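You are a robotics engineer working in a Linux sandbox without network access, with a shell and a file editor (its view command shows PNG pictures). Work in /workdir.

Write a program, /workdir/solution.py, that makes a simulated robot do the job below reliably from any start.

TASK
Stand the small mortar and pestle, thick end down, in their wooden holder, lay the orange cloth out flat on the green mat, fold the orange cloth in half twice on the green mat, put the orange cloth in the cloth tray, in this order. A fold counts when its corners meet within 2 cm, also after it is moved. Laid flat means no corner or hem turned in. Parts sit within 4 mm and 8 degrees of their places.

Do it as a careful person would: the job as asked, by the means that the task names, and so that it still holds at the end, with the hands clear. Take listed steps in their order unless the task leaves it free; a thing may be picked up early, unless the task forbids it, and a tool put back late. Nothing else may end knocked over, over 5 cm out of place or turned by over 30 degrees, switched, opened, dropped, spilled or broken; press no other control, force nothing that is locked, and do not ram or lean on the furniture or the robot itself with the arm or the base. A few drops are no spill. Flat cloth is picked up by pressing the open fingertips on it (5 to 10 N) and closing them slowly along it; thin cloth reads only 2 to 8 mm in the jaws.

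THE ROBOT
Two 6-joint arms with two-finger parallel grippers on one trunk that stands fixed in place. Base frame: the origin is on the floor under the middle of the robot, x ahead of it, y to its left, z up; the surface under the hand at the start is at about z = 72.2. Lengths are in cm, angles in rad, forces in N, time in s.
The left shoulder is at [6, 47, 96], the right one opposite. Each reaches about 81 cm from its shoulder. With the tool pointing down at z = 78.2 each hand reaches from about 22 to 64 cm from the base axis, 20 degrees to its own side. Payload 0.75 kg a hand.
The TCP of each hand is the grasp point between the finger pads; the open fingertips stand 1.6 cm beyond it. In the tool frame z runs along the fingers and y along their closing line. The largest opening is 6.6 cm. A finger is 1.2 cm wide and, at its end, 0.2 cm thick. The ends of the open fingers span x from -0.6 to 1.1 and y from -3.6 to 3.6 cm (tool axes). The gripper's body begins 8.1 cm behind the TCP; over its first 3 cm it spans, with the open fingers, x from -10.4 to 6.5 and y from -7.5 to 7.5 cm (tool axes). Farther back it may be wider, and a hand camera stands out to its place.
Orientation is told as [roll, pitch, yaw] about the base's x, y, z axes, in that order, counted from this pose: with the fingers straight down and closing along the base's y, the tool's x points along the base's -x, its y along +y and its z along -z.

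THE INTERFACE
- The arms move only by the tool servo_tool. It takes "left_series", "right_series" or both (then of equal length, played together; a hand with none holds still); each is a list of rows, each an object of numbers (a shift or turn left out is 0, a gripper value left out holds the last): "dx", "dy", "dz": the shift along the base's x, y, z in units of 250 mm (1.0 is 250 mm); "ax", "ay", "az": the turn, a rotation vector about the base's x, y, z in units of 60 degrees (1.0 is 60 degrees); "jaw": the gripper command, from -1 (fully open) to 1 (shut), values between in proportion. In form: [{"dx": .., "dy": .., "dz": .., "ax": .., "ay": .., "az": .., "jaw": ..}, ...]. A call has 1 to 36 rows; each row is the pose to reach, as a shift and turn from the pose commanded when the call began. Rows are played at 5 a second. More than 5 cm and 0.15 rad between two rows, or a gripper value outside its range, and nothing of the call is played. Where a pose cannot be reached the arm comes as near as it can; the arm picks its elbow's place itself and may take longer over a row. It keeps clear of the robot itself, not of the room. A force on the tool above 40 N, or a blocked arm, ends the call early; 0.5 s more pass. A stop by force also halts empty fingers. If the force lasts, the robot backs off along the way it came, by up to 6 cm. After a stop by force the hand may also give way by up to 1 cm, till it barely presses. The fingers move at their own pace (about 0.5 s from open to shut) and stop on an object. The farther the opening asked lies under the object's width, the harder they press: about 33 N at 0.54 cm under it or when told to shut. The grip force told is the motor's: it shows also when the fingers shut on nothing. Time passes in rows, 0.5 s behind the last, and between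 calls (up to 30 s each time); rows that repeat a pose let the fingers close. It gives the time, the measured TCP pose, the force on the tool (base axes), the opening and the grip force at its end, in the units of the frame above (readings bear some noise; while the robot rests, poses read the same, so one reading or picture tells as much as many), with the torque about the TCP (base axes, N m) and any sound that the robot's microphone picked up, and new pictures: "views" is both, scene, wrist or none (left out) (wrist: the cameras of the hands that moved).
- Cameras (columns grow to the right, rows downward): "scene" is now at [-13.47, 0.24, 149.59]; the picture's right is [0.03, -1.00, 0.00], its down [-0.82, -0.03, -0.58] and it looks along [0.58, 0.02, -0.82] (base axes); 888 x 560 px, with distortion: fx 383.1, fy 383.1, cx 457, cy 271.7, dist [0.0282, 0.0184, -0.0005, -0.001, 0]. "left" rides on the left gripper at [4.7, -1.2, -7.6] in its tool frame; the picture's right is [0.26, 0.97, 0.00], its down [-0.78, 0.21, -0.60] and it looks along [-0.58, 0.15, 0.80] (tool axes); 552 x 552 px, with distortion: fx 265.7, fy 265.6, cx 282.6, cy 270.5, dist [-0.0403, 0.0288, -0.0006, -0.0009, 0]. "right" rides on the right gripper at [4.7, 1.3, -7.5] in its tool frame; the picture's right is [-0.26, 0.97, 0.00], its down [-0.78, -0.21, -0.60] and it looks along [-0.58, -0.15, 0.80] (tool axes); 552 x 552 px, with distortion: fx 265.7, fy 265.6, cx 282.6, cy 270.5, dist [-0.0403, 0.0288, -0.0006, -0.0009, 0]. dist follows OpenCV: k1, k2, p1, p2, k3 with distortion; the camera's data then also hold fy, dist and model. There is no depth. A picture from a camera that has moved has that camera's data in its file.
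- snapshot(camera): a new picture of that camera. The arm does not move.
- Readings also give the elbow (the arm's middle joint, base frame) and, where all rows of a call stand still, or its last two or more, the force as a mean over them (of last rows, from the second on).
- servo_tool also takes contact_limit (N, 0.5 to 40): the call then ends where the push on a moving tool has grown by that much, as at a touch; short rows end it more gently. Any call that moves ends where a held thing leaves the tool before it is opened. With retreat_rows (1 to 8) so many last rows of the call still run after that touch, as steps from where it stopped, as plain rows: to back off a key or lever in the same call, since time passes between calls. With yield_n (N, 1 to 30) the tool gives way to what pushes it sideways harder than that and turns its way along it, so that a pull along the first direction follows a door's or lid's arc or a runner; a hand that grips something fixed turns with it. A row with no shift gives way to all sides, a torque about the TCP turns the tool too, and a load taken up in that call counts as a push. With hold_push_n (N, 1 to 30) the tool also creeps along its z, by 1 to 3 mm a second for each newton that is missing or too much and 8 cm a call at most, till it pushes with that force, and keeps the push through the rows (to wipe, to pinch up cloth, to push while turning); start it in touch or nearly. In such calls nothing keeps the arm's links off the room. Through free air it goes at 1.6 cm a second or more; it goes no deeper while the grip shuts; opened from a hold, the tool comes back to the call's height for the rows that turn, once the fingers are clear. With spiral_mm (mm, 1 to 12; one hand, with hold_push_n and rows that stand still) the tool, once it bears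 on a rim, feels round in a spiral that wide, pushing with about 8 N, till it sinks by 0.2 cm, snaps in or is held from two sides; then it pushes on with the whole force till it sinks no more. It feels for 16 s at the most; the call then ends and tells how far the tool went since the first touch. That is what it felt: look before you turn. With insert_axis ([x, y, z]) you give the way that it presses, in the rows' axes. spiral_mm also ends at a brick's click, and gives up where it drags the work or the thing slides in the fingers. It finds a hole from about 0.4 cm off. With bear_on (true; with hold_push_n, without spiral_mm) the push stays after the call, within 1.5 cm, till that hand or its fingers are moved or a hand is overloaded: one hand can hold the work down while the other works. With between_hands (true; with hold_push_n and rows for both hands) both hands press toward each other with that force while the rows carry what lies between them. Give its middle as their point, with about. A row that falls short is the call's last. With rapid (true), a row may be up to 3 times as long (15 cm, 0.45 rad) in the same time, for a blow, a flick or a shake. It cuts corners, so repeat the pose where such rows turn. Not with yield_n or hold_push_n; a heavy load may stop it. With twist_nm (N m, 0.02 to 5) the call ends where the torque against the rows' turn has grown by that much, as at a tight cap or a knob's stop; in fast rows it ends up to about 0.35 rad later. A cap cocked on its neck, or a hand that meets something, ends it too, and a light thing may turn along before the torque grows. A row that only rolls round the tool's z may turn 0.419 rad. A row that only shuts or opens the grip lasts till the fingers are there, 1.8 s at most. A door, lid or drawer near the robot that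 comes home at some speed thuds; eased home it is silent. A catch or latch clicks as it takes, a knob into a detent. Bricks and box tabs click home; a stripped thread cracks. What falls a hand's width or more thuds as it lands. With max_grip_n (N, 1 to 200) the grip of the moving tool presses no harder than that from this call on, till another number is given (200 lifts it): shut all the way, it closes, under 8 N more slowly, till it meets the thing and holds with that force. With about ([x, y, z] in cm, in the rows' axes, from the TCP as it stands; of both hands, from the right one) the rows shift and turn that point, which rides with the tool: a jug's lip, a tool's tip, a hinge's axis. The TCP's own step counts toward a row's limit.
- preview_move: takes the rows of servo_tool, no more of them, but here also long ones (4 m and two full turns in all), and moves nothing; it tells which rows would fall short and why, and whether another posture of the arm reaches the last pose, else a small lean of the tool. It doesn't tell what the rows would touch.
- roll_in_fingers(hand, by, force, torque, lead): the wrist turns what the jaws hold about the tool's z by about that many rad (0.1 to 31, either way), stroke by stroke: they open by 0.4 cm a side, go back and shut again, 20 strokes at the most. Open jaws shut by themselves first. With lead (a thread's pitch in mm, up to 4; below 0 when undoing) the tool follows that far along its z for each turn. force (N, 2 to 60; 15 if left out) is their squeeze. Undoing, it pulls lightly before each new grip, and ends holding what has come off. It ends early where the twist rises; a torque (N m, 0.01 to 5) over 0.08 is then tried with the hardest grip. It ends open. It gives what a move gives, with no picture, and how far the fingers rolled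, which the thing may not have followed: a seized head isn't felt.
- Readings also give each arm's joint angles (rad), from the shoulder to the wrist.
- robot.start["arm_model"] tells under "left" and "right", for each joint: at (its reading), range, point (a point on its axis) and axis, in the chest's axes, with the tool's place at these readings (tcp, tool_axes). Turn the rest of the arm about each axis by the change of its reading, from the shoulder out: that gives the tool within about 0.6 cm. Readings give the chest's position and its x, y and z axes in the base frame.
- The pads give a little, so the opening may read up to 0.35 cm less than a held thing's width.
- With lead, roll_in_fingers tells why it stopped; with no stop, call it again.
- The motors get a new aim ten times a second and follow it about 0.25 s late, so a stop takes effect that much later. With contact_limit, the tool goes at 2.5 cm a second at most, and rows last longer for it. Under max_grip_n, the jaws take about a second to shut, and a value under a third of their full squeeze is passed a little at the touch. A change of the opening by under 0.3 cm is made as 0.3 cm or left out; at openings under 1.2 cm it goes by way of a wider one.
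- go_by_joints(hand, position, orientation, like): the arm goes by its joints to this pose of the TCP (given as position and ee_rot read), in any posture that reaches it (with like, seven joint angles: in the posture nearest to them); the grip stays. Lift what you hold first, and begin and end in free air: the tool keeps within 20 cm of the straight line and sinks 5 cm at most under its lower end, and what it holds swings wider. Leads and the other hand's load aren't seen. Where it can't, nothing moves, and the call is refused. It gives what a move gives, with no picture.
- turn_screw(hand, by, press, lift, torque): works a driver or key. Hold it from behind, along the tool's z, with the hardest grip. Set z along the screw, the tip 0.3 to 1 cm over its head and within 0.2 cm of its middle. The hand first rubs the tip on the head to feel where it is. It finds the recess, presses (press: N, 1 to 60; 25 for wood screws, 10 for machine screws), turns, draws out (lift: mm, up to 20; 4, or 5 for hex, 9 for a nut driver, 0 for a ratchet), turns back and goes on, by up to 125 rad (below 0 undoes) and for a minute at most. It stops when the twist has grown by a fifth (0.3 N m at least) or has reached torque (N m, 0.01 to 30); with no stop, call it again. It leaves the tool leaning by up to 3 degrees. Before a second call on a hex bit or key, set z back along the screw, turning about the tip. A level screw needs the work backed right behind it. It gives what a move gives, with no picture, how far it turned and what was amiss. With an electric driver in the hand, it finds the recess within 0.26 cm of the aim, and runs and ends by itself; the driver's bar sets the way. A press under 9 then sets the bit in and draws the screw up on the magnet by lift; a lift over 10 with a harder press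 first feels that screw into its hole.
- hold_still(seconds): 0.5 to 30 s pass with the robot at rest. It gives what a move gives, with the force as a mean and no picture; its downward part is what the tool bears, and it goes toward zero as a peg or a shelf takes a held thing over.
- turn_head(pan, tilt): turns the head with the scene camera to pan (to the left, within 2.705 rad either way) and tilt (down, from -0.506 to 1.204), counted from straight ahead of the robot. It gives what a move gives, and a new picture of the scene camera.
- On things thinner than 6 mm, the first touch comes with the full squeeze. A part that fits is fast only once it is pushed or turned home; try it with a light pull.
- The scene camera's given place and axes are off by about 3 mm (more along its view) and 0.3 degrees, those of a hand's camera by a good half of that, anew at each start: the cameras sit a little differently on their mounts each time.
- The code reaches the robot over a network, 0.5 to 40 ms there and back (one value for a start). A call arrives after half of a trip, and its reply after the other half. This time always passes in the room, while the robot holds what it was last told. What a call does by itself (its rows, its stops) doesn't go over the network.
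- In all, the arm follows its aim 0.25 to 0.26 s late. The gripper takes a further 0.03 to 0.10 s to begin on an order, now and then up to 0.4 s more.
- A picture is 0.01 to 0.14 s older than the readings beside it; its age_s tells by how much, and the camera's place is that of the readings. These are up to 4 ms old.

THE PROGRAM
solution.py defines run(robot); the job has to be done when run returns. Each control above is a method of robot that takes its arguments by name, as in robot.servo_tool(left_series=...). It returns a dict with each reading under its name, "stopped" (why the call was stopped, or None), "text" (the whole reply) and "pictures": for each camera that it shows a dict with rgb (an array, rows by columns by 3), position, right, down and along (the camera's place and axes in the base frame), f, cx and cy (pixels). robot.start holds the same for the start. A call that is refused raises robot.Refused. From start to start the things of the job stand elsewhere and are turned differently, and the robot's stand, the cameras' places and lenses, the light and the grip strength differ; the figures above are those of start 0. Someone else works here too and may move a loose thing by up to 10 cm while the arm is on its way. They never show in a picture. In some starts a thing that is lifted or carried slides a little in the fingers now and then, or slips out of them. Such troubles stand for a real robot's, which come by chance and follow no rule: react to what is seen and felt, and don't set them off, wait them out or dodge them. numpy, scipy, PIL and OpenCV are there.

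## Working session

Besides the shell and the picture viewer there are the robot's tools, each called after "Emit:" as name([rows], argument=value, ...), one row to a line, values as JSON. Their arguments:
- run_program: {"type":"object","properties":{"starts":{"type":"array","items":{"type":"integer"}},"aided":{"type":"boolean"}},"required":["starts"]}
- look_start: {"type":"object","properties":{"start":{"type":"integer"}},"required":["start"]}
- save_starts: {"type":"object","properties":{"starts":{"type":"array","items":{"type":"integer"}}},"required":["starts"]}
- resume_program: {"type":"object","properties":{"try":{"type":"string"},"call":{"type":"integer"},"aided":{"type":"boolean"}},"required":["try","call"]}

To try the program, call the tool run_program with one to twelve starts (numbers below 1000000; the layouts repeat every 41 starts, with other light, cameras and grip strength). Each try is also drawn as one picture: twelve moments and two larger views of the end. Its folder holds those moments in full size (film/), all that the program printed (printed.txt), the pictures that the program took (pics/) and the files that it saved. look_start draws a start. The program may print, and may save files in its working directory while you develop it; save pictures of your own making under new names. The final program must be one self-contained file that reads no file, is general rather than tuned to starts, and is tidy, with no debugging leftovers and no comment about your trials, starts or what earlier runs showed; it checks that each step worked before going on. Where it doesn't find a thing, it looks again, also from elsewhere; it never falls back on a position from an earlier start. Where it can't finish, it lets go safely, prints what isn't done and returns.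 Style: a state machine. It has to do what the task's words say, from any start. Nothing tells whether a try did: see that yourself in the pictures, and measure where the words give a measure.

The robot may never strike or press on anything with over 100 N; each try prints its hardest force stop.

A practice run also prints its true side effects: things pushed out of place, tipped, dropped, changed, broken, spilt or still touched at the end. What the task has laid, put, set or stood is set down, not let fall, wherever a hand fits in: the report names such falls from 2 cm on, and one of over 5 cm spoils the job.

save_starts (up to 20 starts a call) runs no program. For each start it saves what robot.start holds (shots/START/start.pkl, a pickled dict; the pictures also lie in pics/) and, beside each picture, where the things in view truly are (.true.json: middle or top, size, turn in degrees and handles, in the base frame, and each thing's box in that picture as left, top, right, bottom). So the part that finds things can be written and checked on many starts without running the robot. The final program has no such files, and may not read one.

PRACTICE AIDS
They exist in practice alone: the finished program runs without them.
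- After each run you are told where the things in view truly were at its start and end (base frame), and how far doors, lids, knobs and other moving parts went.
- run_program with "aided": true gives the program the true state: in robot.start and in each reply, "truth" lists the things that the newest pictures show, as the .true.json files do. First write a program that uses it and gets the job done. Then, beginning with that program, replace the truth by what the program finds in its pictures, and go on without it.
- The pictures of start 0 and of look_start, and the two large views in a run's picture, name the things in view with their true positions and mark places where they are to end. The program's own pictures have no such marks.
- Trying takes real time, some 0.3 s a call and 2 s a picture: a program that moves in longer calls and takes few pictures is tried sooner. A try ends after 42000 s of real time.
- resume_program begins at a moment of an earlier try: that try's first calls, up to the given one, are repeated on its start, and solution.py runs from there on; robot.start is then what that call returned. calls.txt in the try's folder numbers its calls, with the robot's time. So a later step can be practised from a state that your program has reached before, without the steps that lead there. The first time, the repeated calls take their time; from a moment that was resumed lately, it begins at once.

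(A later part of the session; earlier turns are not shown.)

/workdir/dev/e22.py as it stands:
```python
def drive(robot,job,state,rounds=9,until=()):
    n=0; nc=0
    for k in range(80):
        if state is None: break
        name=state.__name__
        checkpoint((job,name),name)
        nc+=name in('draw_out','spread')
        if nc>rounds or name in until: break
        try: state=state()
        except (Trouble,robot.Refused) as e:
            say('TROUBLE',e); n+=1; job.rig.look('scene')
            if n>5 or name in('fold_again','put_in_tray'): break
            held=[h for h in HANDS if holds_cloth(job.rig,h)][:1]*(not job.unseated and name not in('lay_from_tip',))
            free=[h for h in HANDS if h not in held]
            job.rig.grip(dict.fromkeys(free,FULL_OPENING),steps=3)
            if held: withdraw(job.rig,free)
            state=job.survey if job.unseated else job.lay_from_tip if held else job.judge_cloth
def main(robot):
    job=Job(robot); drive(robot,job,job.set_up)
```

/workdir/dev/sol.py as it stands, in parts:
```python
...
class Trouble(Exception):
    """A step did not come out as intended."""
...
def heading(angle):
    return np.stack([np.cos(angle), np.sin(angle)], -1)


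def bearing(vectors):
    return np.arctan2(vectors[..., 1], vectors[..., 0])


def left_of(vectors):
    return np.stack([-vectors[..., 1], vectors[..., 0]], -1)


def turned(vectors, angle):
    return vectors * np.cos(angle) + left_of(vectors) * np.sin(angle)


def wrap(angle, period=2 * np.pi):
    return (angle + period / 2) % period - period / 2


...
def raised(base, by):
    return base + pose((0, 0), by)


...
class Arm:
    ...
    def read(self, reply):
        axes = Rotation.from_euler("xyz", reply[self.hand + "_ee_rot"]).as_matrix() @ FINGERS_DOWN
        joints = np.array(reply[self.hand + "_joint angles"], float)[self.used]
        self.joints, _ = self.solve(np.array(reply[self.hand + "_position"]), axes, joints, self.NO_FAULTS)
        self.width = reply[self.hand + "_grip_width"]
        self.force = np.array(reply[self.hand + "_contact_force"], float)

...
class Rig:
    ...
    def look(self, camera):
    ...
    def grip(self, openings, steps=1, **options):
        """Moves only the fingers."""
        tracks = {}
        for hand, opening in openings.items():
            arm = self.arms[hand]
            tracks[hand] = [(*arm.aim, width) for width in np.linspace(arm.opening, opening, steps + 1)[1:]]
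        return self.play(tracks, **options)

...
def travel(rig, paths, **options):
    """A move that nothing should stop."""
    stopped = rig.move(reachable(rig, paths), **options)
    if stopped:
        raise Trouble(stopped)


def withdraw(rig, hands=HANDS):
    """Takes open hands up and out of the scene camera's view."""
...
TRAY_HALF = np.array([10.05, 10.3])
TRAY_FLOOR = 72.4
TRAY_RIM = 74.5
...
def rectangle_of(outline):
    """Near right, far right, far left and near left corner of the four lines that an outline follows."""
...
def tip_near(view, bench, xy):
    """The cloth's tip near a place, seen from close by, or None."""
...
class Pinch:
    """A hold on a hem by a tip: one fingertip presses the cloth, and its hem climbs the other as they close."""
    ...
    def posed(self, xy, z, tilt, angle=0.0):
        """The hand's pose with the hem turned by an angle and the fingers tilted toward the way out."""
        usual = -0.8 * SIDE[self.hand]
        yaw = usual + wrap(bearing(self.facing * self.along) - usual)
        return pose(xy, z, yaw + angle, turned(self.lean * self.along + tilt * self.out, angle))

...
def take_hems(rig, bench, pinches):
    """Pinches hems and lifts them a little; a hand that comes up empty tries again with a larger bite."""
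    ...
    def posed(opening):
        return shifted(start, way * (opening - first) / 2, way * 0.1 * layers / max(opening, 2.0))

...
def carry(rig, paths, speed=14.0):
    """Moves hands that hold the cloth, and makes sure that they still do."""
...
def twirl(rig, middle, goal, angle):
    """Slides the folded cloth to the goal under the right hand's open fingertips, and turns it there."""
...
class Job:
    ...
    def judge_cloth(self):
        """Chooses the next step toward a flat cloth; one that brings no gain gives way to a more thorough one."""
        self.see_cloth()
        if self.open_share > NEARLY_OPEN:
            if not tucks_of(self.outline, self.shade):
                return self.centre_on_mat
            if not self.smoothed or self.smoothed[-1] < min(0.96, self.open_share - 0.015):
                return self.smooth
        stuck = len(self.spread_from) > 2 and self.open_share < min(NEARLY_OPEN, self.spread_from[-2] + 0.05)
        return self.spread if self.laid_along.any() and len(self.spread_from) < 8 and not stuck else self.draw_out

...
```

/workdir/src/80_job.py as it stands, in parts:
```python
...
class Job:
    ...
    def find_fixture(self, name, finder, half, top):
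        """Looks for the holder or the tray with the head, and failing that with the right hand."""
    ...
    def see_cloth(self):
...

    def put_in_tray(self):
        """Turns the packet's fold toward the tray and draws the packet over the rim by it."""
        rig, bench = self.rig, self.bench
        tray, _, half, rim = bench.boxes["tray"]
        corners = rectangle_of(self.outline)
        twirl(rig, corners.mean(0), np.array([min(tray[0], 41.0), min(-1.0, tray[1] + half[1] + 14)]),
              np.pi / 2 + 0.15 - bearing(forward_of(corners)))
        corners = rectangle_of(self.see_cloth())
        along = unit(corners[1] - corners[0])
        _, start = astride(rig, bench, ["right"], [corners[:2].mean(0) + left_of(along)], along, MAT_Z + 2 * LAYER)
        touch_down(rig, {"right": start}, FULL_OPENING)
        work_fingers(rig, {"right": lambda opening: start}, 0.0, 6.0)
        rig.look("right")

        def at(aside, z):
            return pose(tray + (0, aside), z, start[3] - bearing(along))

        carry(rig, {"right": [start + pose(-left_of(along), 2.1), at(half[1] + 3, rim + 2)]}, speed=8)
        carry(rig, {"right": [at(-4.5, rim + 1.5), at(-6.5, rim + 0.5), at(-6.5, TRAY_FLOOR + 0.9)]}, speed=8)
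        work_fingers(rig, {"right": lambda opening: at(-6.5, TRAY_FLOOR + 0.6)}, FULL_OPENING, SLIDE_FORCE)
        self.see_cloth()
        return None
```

```bash
cd /workdir; grep -n "def find_tray" -A32 src/*.py | cut -d- -f3- | head -60; grep -n "TRAY_" src/*.py | head; cat dev/xcloth.py | head -60; cat dev/harness.py
```

```text
src/40_pieces.py:98:def find_tray(view, bench):
    """Middle and yaw of the tray, from the shade on its four walls."""
    grid = grid_round(bench.mat[:2] - (0, 30), (15, 15), 0.25, (TRAY_RIM + TRAY_FLOOR) / 2)
    walls = (MAT_NORMALS[:, None] + np.linspace(-0.9, 0.9, 30)[:, None] * left_of(MAT_NORMALS)[:, None]) * TRAY_HALF
    fits = []
    for yaw in np.linspace(-0.56, 0.56, 29):
        sides = [outline_scores(view, grid, turned(0.97 * wall, yaw), dark_bands, 1.0) for wall in walls]
        fits.append((*best_of(grid, np.abs(np.prod(sides, 0)) ** 0.25), yaw))
    score, middle, yaw = max(fits, key=lambda fit: fit[0])
    return (middle, yaw) if score > 0.3 else None


def clear_of_fingers(view):
    """The part of a hand's picture that its open fingers leave free."""
    free = np.ones(view.rgb.shape[:2], np.uint8)
    place, axes = view.tool
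    for side in (1, -1):
        outline = view.pixels(place + FINGER_OUTLINE * (1, side, 1) @ axes.T)
        outline[[0, 3]] += 2000 * unit(outline[[0, 3]] - outline[[1, 2]])
        outline[[0, 3]] += 0.2 * (outline[[0, 3]] - outline[[3, 0]])
        cv2.fillConvexPoly(free, outline.astype(np.int32), 0)
    return cv2.erode(free, disk(8))


def stone_map(view, bench):
    """Two values for each pixel of a hand's picture: whether it shows cream stone, and how much it tells."""
    red, green, _ = channels(view, 1.0)
    tint = np.log(red / green)
    table = grid_round(bench.mat, TABLE_HALF, 1.0, TABLE_Z)
    bare = view.pixels(table[~bench.covers("mat", table, 1)])
    bare = bare[(np.abs(sample(green, bare) - 175) < 70) & (np.abs(sample(tint, bare)) < 0.15)]
    if len(bare) > 30:
        tint -= np.median(sample(tint, bare))
src/30_bench.py:39:        for name, level in (("holder", HOLDER_FLOOR), ("tray", TRAY_FLOOR)):
src/40_pieces.py:8:TRAY_HALF = np.array([10.05, 10.3])
src/40_pieces.py:9:TRAY_FLOOR = 72.4
src/40_pieces.py:10:TRAY_RIM = 74.5
src/40_pieces.py:100:    grid = grid_round(bench.mat[:2] - (0, 30), (15, 15), 0.25, (TRAY_RIM + TRAY_FLOOR) / 2)
src/40_pieces.py:101:    walls = (MAT_NORMALS[:, None] + np.linspace(-0.9, 0.9, 30)[:, None] * left_of(MAT_NORMALS)[:, None]) * TRAY_HALF
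src/80_job.py:73:        self.find_fixture("tray", find_tray, TRAY_HALF, TRAY_RIM)
src/80_job.py:399:        carry(rig, {"right": [at(-4.5, rim + 1.5), at(-6.5, rim + 0.5), at(-6.5, TRAY_FLOOR + 0.9)]}, speed=8)
src/80_job.py:400:        work_fingers(rig, {"right": lambda opening: at(-6.5, TRAY_FLOOR + 0.6)}, FULL_OPENING, SLIDE_FORCE)
def ctruth(robot):
    t=robot.thing('orange cloth'); return (t['own_corners'],t.get('lies_open'),t.get('top_z')) if t else None
def make_bench(mat):
    b=Bench(mat)
    b.boxes['tray']=(mat[:2]+(3.5,-32.5),0,(10.3,10.5),74.5)
    b.boxes['holder']=(mat[:2]+(-13.5,-31.5),0,(4,8.5),80)
    return b
START=int(_os.getcwd().split('start')[-1].split('_')[0])
RUN=int(_os.path.basename(_os.getcwd())[:3])

# ---- development harness
import pickle as _pk, time as _tm, os as _os, glob as _gl, builtins as _bi, traceback as _tb
np.set_printoptions(precision=2, suppress=True, linewidth=200)
class Spy:
    def __init__(s, robot):
        s._r=robot; s.start=robot.start; s.Refused=robot.Refused; s.n=0; s.last=robot.start; s.truth=robot.start.get('truth')
        s.f=open('log.txt','w'); s.t0=_tm.time(); _os.makedirs('v',exist_ok=True); s.rig=None
    def say(s,*a):
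        _bi.print(f"[{s.n} t={s.last.get('time_s',0):.0f} r={_tm.time()-s.t0:.0f}]",*a,file=s.f,flush=True)
    def __getattr__(s,name):
        def call(**kw):
            s.n+=1
            rep=getattr(s._r,name)(**kw); s.last={**s.last,'truth':None,**rep}
            if rep.get('truth'): s.truth=rep['truth']
            if rep.get('stopped'): s.say('STOPPED',rep['stopped'])
            for l in rep['text'].split('\n'):
                if not l.startswith(('taken','stopped in','stops so','time_s','left_','right_','chest','head','left joints','right joints')) and l.strip(): s.say('TEXT',l[:200])
            with open('trace.txt','a') as f:
                _bi.print(s.n,name,rep.get('time_s'),*[f"| {h[0]} {rep.get(h+'_position')} F{rep.get(h+'_contact_force')} w{rep.get(h+'_grip_width')}" for h in HANDS if h+'_series' in kw],kw.get('camera',''),file=f)
            return rep
        return call
    def thing(s,name):
        return next((t for t in (s.truth or []) if name in t['name']),None)
SPY=None
NOTHING=None
def say(*a):
    if SPY: SPY.say(*a)
_look=Rig.look
def _spy_look(self,camera):
    v=_look(self,camera)
    d=dict(v.__dict__); d['rgb']=cv2.imencode('.png',v.rgb[...,::-1],[cv2.IMWRITE_PNG_COMPRESSION,1])[1]
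    d['truth']=SPY.last.get('truth'); d['hands']={h:(a.measured(),a.width) for h,a in self.arms.items()}
    _pk.dump(d,open(f'v/{SPY.n:03d}_{camera}.pkl','wb'))
    return v
Rig.look=_spy_look
class _P(_pk.Pickler):
    def persistent_id(s,o):
        if isinstance(o,Spy): return 'SPY'
        if '<locals>' in getattr(o,'__qualname__',''): return 'NOTHING'
        if isinstance(o,Piece): return o.name.upper()
        if isinstance(o,type) and globals().get(o.__name__) is o and o.__module__==Rig.__module__: return o.__name__
class _U(_pk.Unpickler):
    def persistent_load(s,k): return globals()[k]
def _key(rep): return '%s_%s_%s'%(*[ '%.0f'%sum(x*w for x,w in zip(rep[h+'_position'],(1,1,1))) for h in HANDS], '%.3f'%rep['head pan, tilt'][0])
def checkpoint(obj,tag):
    _os.makedirs('ck',exist_ok=True)
    _P(open(f'ck/{SPY.n:03d}.pkl','wb')).dump(obj); say('checkpoint',tag)
def restore(path):
    return _U(open(path,'rb')).load()
def run(robot):
    global SPY
    SPY=Spy(robot)
    try: main(SPY)
    except Exception:
        say(_tb.format_exc()[-900:]); _bi.print(_tb.format_exc()[-90:])
    say('end')
```

```bash
cd /workdir
python3 - <<'E'
p='/workdir/src/80_job.py'
s=open(p).read()
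i=s.index("    def put_in_tray(self):")
s=s[:i]+'''    def by_tray(self, ahead, aside):
        middle, yaw = self.bench.boxes["tray"][:2]
        return middle + turned(np.array([ahead, aside], float), yaw)

    def put_in_tray(self):
        """Turns the corner that all layers share toward the tray, and draws the packet over the rim by it."""
        rig, bench = self.rig, self.bench
        self.find_fixture("tray", find_tray, TRAY_HALF, TRAY_RIM)
        corners = rectangle_of(self.outline)
        entry, way = self.by_tray(-3.5, TRAY_HALF[1]), heading(bench.boxes["tray"][1] - 1.15)
        twirl(rig, corners.mean(0), entry - 15.5 * way, wrap(bearing(way) - bearing(corners[0] - corners[2])) + 0.1)
        withdraw(rig)
        tip = tip_near(rig.look("scene"), bench, entry - 4.5 * way)
        if tip is None:
            raise Trouble("the packet did not turn")
        pinch = Pinch("right", tip, left_of(way), way, 3, 0.0)
        pinch.bite = 3.0
        take_hems(rig, bench, [pinch])
        stations = [(entry - 2.5 * way, TRAY_RIM + 1.5, 0.0), (entry + 2 * way, TRAY_RIM + 1.5, 0.0),
                    (self.by_tray(0.5, -2), TRAY_RIM + 1.5, 0.1), (self.by_tray(3.5, -5.2), TRAY_RIM + 1, 0.35),
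                    (self.by_tray(6.8, -6.1), TRAY_FLOOR + 1.2, 0.45)]
        carry(rig, {"right": [pinch.posed(xy, z, 0.0, angle) for xy, z, angle in stations]}, speed=8)
        rig.grip({"right": 2.0}, steps=2)
        travel(rig, {"right": raised(rig.arms["right"].goal, 5)}, speed=8)
        self.see_cloth()
        return None
'''
open(p,'w').write(s)
E
cat dev/xscoop.py; cat dev/build.sh; cat dev/lg
```

```text
def resumed(run='064'):
    job,_=restore(sorted(_gl.glob(f'/workdir/runs/{run}_start{START}/ck/*.pkl'))[-1]); return job
def step_fingers(rig,hand,pose_at,openings,force,watch):
    arm=rig.arms[hand]
    for i,o in enumerate(openings):
        n=4 if i==0 else 2
        aims=arm.commands([pose_at(o)]*n,pressing=True)
        rig.play({hand:[(*a,o) for a in aims]},hold_push_n=force,bear_on=True)
        arm.goal=pose_at(o); rig.look(watch); m=arm.measured(); d=(np.array(ctruth(SPY)[0])-m[:3]); d=d[norm(d)<8]
        say('step',round(o,2),arm.width,_short(m[:3]),_short(arm.force),_short(d))
def observe(rig,xy):
    travel(rig,{'left':[pose(xy+(0,9),84,-1.57,(0,-0.6)),pose(xy+(0,5.5),75,-1.57,(0,-0.8))]})
#!/bin/bash
# build.sh [experiment files...]: development solution.py
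cd /workdir; cat src/*.py dev/harness.py "$@" > solution.py; cat src/*.py > dev/sol.py; python3 -m py_compile solution.py; date
#!/bin/bash
# lg RUN [pattern]
for d in /workdir/runs/$1; do echo "== $(basename $d)"; grep -E "${2:-.}" $d/log.txt | sed -E 's/np.float64//g; s/array//g; s/ +/ /g; s/[()]//g' | cut -c1-${3:-220}; done
```

```bash
cd /workdir; dev/build.sh dev/xcloth.py dev/xjob.py dev/xscoop.py dev/e22.py
```

```text
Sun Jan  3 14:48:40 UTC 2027
```

Emit:
run_program(starts=[82,83,84,85,86,87,88,89,90,91,92,93], aided=true)

```text
start 82: the program ran to its end; ended at 579 s after 340 calls; force stops 0; side effects: mc cloth is still touched; picture: runs/083_start82/film.png
truly, at the start (base frame, cm): small cream mortar middle [32.1, 36.3, 73.7], turned 0.0 degrees; small cream pestle middle [24.6, 53.8, 75.5], turned 50.0 degrees; orange cloth middle [47.8, 42.5, 74.2], its own corners [[53.9, 39.0, 72.4], [45.2, 35.8, 72.1], [47.1, 39.7, 79.6], [51.4, 54.2, 72.1]], 23% lying open; green mat top [41.5, 8.0, 72.2], turned -90.0 degrees; cloth tray top [45.0, -24.5, 72.4], turned -90.0 degrees; wooden mortar holder middle [28.0, -23.5, 73.7], turned -90.0 degrees; cloth tray middle [45.0, -24.5, 73.2], turned -90.0 degrees
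truly, at the end (base frame, cm): small cream mortar middle [28.0, -19.6, 74.5], turned 0.0 degrees; small cream pestle middle [27.9, -28.5, 76.3], turned 57.0 degrees; orange cloth middle [44.6, -0.4, 73.7], its own corners [[33.1, 5.0, 77.9], [29.3, 3.7, 72.3], [59.8, 7.2, 72.3], [58.0, 7.6, 72.4]], 45% lying open; green mat top [41.5, 8.0, 72.2], turned -90.0 degrees; wooden mortar holder middle [27.9, -23.8, 73.7], turned -91.0 degrees; cloth tray middle [45.0, -24.5, 73.2], turned -90.0 degrees; leaflet middle [76.1, 11.0, 85.3], turned 90.0 degrees

start 83: the program ran to its end; ended at 465 s after 316 calls; force stops 0; side effects: mc cloth is still touched; picture: runs/083_start83/film.png
truly, at the start (base frame, cm): small cream mortar middle [27.0, 35.4, 73.7], turned -101.0 degrees; small cream pestle middle [26.9, 50.8, 75.5], turned -38.0 degrees; orange cloth middle [40.0, 44.3, 74.1], its own corners [[47.2, 44.2, 72.1], [41.4, 35.3, 72.1], [36.5, 46.5, 77.0], [36.4, 57.1, 72.3]], 20% lying open; green mat top [36.5, 8.0, 72.2], turned -90.0 degrees; cloth tray top [40.0, -24.5, 72.4], turned -90.0 degrees; wooden mortar holder middle [23.0, -23.5, 73.7], turned -90.0 degrees; cloth tray middle [40.0, -24.5, 73.2], turned -90.0 degrees
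truly, at the end (base frame, cm): small cream mortar middle [23.1, -19.2, 74.5], turned -42.0 degrees; small cream pestle middle [23.0, -28.3, 76.3], turned -32.0 degrees; orange cloth middle [43.8, 0.2, 73.8], its own corners [[59.5, 7.2, 72.1], [57.5, 8.0, 72.7], [33.6, 6.9, 81.6], [28.0, 5.6, 73.3]], 45% lying open; green mat top [36.5, 8.0, 72.2], turned -90.0 degrees; cloth tray top [40.0, -24.5, 72.4], turned -90.0 degrees; cloth tray middle [40.0, -24.5, 73.2], turned -90.0 degrees; wooden mortar holder middle [23.0, -23.5, 73.7], turned -90.0 degrees; leaflet middle [71.1, 11.0, 85.3], turned 90.0 degrees

start 84: the program ran to its end; ended at 528 s after 319 calls; force stops 0; side effects: none; picture: runs/083_start84/film.png
truly, at the start (base frame, cm): small cream mortar middle [27.3, 23.6, 73.7], turned -104.0 degrees; small cream pestle middle [28.9, 34.0, 75.5], turned -71.0 degrees; orange cloth middle [34.4, 29.0, 74.3], its own corners [[40.5, 27.0, 72.3], [33.2, 20.1, 72.1], [30.8, 25.4, 75.9], [38.0, 41.0, 72.2]], 20% lying open; green mat top [36.5, -7.0, 72.2], turned -90.0 degrees; cloth tray top [40.0, -39.5, 72.4], turned -90.0 degrees; leaflet middle [71.1, -4.0, 85.3], turned 90.0 degrees; cloth tray middle [40.0, -39.5, 73.2], turned -90.0 degrees; wooden mortar holder middle [23.0, -38.5, 73.7], turned -90.0 degrees
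truly, at the end (base frame, cm): small cream mortar middle [23.1, -34.4, 74.5], turned -116.0 degrees; small cream pestle middle [23.2, -43.6, 76.3], turned -83.0 degrees; orange cloth middle [42.8, -4.3, 72.4], its own corners [[58.2, -20.1, 72.7], [58.7, 10.2, 72.1], [27.5, 12.0, 72.9], [27.6, -19.3, 73.6]], 99% lying open; green mat top [36.5, -7.0, 72.2], turned -90.0 degrees; cloth tray top [40.0, -39.5, 72.4], turned -90.0 degrees; wooden mortar holder middle [23.1, -38.7, 73.7], turned -90.0 degrees; cloth tray middle [40.0, -39.5, 73.2], turned -90.0 degrees

start 85: the program ran to its end; ended at 621 s after 354 calls; force stops 0; side effects: none; picture: runs/083_start85/film.png
truly, at the start (base frame, cm): small cream mortar middle [28.4, 29.6, 73.7], turned -89.0 degrees; small cream pestle middle [23.9, 39.4, 75.5], turned 176.0 degrees; orange cloth middle [39.2, 35.7, 73.8], its own corners [[44.5, 31.4, 72.1], [35.0, 28.9, 72.1], [39.9, 28.5, 78.1], [44.3, 47.7, 72.1]], 26% lying open; green mat top [36.5, 3.0, 72.2], turned -90.0 degrees; cloth tray top [40.0, -29.5, 72.4], turned -90.0 degrees; wooden mortar holder middle [23.0, -28.5, 73.7], turned -90.0 degrees; cloth tray middle [40.0, -29.5, 73.2], turned -90.0 degrees
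truly, at the end (base frame, cm): small cream mortar middle [23.2, -24.4, 74.5], turned -90.0 degrees; small cream pestle middle [23.0, -33.3, 76.3], turned 177.0 degrees; orange cloth middle [42.1, 1.5, 72.5], its own corners [[26.5, 17.8, 72.3], [57.1, 15.4, 74.0], [58.1, -13.3, 72.1], [27.3, -13.8, 72.3]], 95% lying open; green mat top [36.5, 3.0, 72.2], turned -90.0 degrees; cloth tray top [40.0, -29.5, 72.4], turned -90.0 degrees; wooden mortar holder middle [23.1, -28.6, 73.7], turned -91.0 degrees; cloth tray middle [40.0, -29.5, 73.2], turned -90.0 degrees

start 86: the program ran to its end; ended at 417 s after 358 calls; force stops 0; side effects: none; picture: runs/083_start86/film.png
truly, at the start (base frame, cm): small cream mortar middle [26.1, 21.5, 73.7], turned -74.0 degrees; small cream pestle middle [25.9, 34.0, 75.5], turned -40.0 degrees; orange cloth middle [39.8, 30.0, 74.7], its own corners [[46.4, 27.0, 72.1], [39.9, 20.6, 72.2], [38.6, 25.5, 78.8], [38.2, 43.9, 72.1]], 18% lying open; green mat top [36.5, -7.0, 72.2], turned -90.0 degrees; cloth tray top [40.0, -39.5, 72.4], turned -90.0 degrees; cloth tray middle [40.0, -39.5, 73.2], turned -90.0 degrees; wooden mortar holder middle [23.0, -38.5, 73.7], turned -90.0 degrees; leaflet middle [71.1, -4.0, 85.3], turned 90.0 degrees
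truly, at the end (base frame, cm): small cream mortar middle [26.5, 28.2, 73.7], turned -72.0 degrees; small cream pestle middle [25.9, 34.0, 75.5], turned -40.0 degrees; orange cloth middle [39.8, 30.0, 74.7], its own corners [[46.4, 27.0, 72.1], [39.9, 20.6, 72.2], [38.6, 25.5, 78.8], [38.2, 43.9, 72.1]], 18% lying open; green mat top [36.5, -7.0, 72.2], turned -90.0 degrees; cloth tray top [40.0, -39.5, 72.4], turned -90.0 degrees; cloth tray middle [40.0, -39.5, 73.2], turned -90.0 degrees; wooden mortar holder middle [23.0, -38.5, 73.7], turned -90.0 degrees; brass foil cassette middle [81.5, -41.0, 74.9], turned 90.0 degrees; brass foil cassette middle [81.5, -33.5, 74.9], turned 90.0 degrees; green nickel filter slide middle [90.5, -45.5, 75.9], turned 90.0 degrees; blue beam mask slide middle [90.5, -42.3, 75.9], turned 90.0 degrees; purple pinhole slide middle [90.5, -39.1, 75.9], turned 90.0 degrees

start 87: the program ran to its end; ended at 654 s after 382 calls; force stops 0; side effects: none; picture: runs/083_start87/film.png
truly, at the start (base frame, cm): small cream mortar middle [25.4, 21.0, 73.7], turned -96.0 degrees; small cream pestle middle [25.1, 28.3, 75.5], turned -97.0 degrees; orange cloth middle [40.5, 25.7, 73.9], its own corners [[45.3, 21.0, 72.3], [36.0, 20.7, 72.1], [41.4, 18.0, 77.3], [47.0, 36.7, 72.1]], 27% lying open; green mat top [36.5, -7.0, 72.2], turned -90.0 degrees; cloth tray top [40.0, -39.5, 72.4], turned -90.0 degrees
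truly, at the end (base frame, cm): small cream mortar middle [23.5, -34.4, 74.5], turned -94.0 degrees; small cream pestle middle [23.3, -43.4, 76.3], turned -96.0 degrees; orange cloth middle [38.8, -40.1, 72.8], its own corners [[32.7, -32.2, 72.5], [32.0, -32.1, 73.1], [33.3, -30.9, 72.6], [32.8, -31.2, 72.9]], 26% lying open; green mat top [36.5, -7.0, 72.2], turned -90.0 degrees; cloth tray top [40.0, -39.5, 72.4], turned -90.0 degrees; wooden mortar holder middle [23.4, -38.6, 73.7], turned -90.0 degrees; cloth tray middle [40.0, -39.5, 73.2], turned -90.0 degrees

start 88: the program ran to its end; ended at 451 s after 308 calls; force stops 0; side effects: mc cloth is still touched; picture: runs/083_start88/film.png
truly, at the start (base frame, cm): small cream mortar middle [33.3, 34.3, 73.7], turned -107.0 degrees; small cream pestle middle [25.7, 46.7, 75.5], turned 114.0 degrees; orange cloth middle [46.1, 40.1, 74.2], its own corners [[52.3, 38.0, 72.2], [44.3, 33.7, 72.1], [43.5, 42.2, 75.4], [45.5, 54.4, 72.1]], 21% lying open; green mat top [41.5, 8.0, 72.2], turned -90.0 degrees; cloth tray top [45.0, -24.5, 72.4], turned -90.0 degrees; wooden mortar holder middle [28.0, -23.5, 73.7], turned -90.0 degrees; cloth tray middle [45.0, -24.5, 73.2], turned -90.0 degrees
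truly, at the end (base frame, cm): small cream mortar middle [27.9, -19.0, 74.5], turned -122.0 degrees; small cream pestle middle [27.9, -27.9, 76.3], turned 115.0 degrees; orange cloth middle [44.7, 0.1, 73.1], its own corners [[59.8, 7.5, 72.3], [29.1, 6.1, 73.4], [29.0, 4.4, 74.0], [60.0, 7.4, 73.6]], 46% lying open; green mat top [41.5, 8.0, 72.2], turned -90.0 degrees; cloth tray top [45.0, -24.5, 72.4], turned -90.0 degrees; wooden mortar holder middle [27.8, -23.2, 73.7], turned -90.0 degrees; cloth tray middle [45.0, -24.5, 73.2], turned -90.0 degrees

start 89: the program ran to its end; ended at 538 s after 338 calls; force stops 0; side effects: none; picture: runs/083_start89/film.png
truly, at the start (base frame, cm): small cream mortar middle [26.0, 38.3, 73.7], turned -70.0 degrees; small cream pestle middle [26.4, 50.8, 75.5], turned -6.0 degrees; orange cloth middle [48.7, 43.8, 74.2], its own corners [[54.7, 39.8, 72.1], [46.8, 34.9, 72.1], [44.1, 41.0, 77.0], [53.9, 55.8, 72.1]], 22% lying open; green mat top [41.5, 8.0, 72.2], turned -90.0 degrees; cloth tray top [45.0, -24.5, 72.4], turned -90.0 degrees; wooden mortar holder middle [28.0, -23.5, 73.7], turned -90.0 degrees; cloth tray middle [45.0, -24.5, 73.2], turned -90.0 degrees
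truly, at the end (base frame, cm): small cream mortar middle [28.3, -19.2, 74.5], turned -70.0 degrees; small cream pestle middle [28.2, -28.3, 76.3], turned 0.0 degrees; orange cloth middle [44.8, -25.3, 72.8], its own corners [[36.6, -18.8, 72.6], [37.0, -18.2, 72.5], [37.5, -17.6, 73.1], [38.3, -17.1, 72.5]], 26% lying open; green mat top [41.5, 8.0, 72.2], turned -90.0 degrees; cloth tray top [45.0, -24.5, 72.4], turned -90.0 degrees; wooden mortar holder middle [28.2, -23.4, 73.7], turned -90.0 degrees; cloth tray middle [45.0, -24.5, 73.2], turned -90.0 degrees

start 90: the program ran to its end; ended at 537 s after 326 calls; force stops 0; side effects: none; picture: runs/083_start90/film.png
truly, at the start (base frame, cm): small cream mortar middle [32.5, 35.2, 73.7], turned -96.0 degrees; small cream pestle middle [27.6, 46.5, 75.5], turned 39.0 degrees; orange cloth middle [47.3, 43.9, 74.1], its own corners [[53.7, 40.7, 72.5], [46.0, 34.6, 72.1], [45.0, 45.0, 78.5], [51.3, 57.1, 72.2]], 22% lying open; green mat top [41.5, 8.0, 72.2], turned -90.0 degrees; cloth tray top [45.0, -24.5, 72.4], turned -90.0 degrees; wooden mortar holder middle [28.0, -23.5, 73.7], turned -90.0 degrees; cloth tray middle [45.0, -24.5, 73.2], turned -90.0 degrees
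truly, at the end (base frame, cm): small cream mortar middle [28.1, -19.5, 74.5], turned -97.0 degrees; small cream pestle middle [28.0, -28.7, 76.3], turned 37.0 degrees; orange cloth middle [44.7, -25.8, 72.8], its own corners [[36.4, -19.7, 72.6], [35.7, -19.8, 72.5], [36.4, -19.2, 72.9], [36.6, -18.7, 72.8]], 27% lying open; green mat top [41.5, 8.0, 72.2], turned -90.0 degrees; cloth tray top [45.0, -24.5, 72.4], turned -90.0 degrees; wooden mortar holder middle [28.1, -23.8, 73.7], turned -91.0 degrees; cloth tray middle [45.0, -24.5, 73.2], turned -90.0 degrees

start 91: the program ran to its end; ended at 670 s after 399 calls; force stops 0; side effects: none; picture: runs/083_start91/film.png
truly, at the start (base frame, cm): small cream mortar middle [31.2, 35.5, 73.7], turned -95.0 degrees; small cream pestle middle [24.6, 34.8, 75.5], turned -112.0 degrees; orange cloth middle [47.7, 41.5, 73.9], its own corners [[53.8, 38.5, 72.3], [44.0, 34.8, 72.1], [42.8, 40.3, 76.3], [53.7, 51.7, 72.1]], 20% lying open; green mat top [41.5, 8.0, 72.2], turned -90.0 degrees; cloth tray top [45.0, -24.5, 72.4], turned -90.0 degrees; wooden mortar holder middle [28.0, -23.5, 73.7], turned -90.0 degrees; cloth tray middle [45.0, -24.5, 73.2], turned -90.0 degrees
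truly, at the end (base frame, cm): small cream mortar middle [28.0, -19.0, 74.5], turned -93.0 degrees; small cream pestle middle [28.0, -28.0, 76.3], turned -113.0 degrees; orange cloth middle [45.2, -24.9, 72.8], its own corners [[37.9, -17.5, 72.7], [37.9, -17.3, 72.5], [38.7, -16.6, 72.9], [38.8, -16.1, 72.5]], 26% lying open; green mat top [41.5, 8.0, 72.2], turned -90.0 degrees; cloth tray top [45.0, -24.5, 72.4], turned -90.0 degrees; wooden mortar holder middle [27.9, -23.2, 73.7], turned -90.0 degrees; cloth tray middle [45.0, -24.5, 73.2], turned -90.0 degrees

start 92: the program ran to its end; ended at 562 s after 346 calls; force stops 0; side effects: none; picture: runs/083_start92/film.png
truly, at the start (base frame, cm): small cream mortar middle [25.7, 35.1, 73.7], turned -73.0 degrees; small cream pestle middle [45.6, 34.0, 75.5], turned -92.0 degrees; orange cloth middle [40.1, 44.7, 74.1], its own corners [[46.8, 42.3, 72.5], [38.5, 37.4, 72.1], [37.8, 44.1, 79.0], [44.4, 56.1, 72.1]], 22% lying open; green mat top [41.5, 8.0, 72.2], turned -90.0 degrees; cloth tray top [45.0, -24.5, 72.4], turned -90.0 degrees; wooden mortar holder middle [28.0, -23.5, 73.7], turned -90.0 degrees; cloth tray middle [45.0, -24.5, 73.2], turned -90.0 degrees
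truly, at the end (base frame, cm): small cream mortar middle [28.0, -19.3, 74.5], turned -73.0 degrees; small cream pestle middle [28.0, -28.3, 76.3], turned -91.0 degrees; orange cloth middle [44.1, -25.9, 72.8], its own corners [[35.6, -19.7, 72.7], [35.2, -20.6, 72.5], [37.0, -19.2, 72.9], [35.1, -19.4, 73.1]], 26% lying open; green mat top [41.5, 8.0, 72.2], turned -90.0 degrees; cloth tray top [45.0, -24.5, 72.4], turned -90.0 degrees; wooden mortar holder middle [28.0, -23.5, 73.7], turned -90.0 degrees; cloth tray middle [45.0, -24.5, 73.2], turned -90.0 degrees

start 93: the program ran to its end; ended at 721 s after 414 calls; force stops 0; side effects: none; picture: runs/083_start93/film.png
truly, at the start (base frame, cm): small cream mortar middle [26.0, 36.5, 73.7], turned -98.0 degrees; small cream pestle middle [34.3, 55.0, 75.5], turned -49.0 degrees; orange cloth middle [47.7, 42.7, 74.0], its own corners [[52.3, 38.8, 72.2], [43.6, 35.4, 72.1], [51.7, 35.9, 77.2], [53.9, 51.6, 72.1]], 26% lying open; green mat top [41.5, 8.0, 72.2], turned -90.0 degrees; cloth tray top [45.0, -24.5, 72.4], turned -90.0 degrees; wooden mortar holder middle [28.0, -23.5, 73.7], turned -90.0 degrees; cloth tray middle [45.0, -24.5, 73.2], turned -90.0 degrees
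truly, at the end (base frame, cm): small cream mortar middle [27.9, -19.2, 74.5], turned -97.0 degrees; small cream pestle middle [28.0, -28.2, 76.3], turned -50.0 degrees; orange cloth middle [44.5, -25.3, 72.8], its own corners [[37.5, -17.2, 73.3], [36.8, -18.2, 72.5], [37.3, -18.2, 72.8], [37.9, -16.9, 73.2]], 26% lying open; green mat top [41.5, 8.0, 72.2], turned -90.0 degrees; cloth tray top [45.0, -24.5, 72.4], turned -90.0 degrees; wooden mortar holder middle [28.0, -23.4, 73.7], turned -90.0 degrees; cloth tray middle [45.0, -24.5, 73.2], turned -90.0 degrees
```

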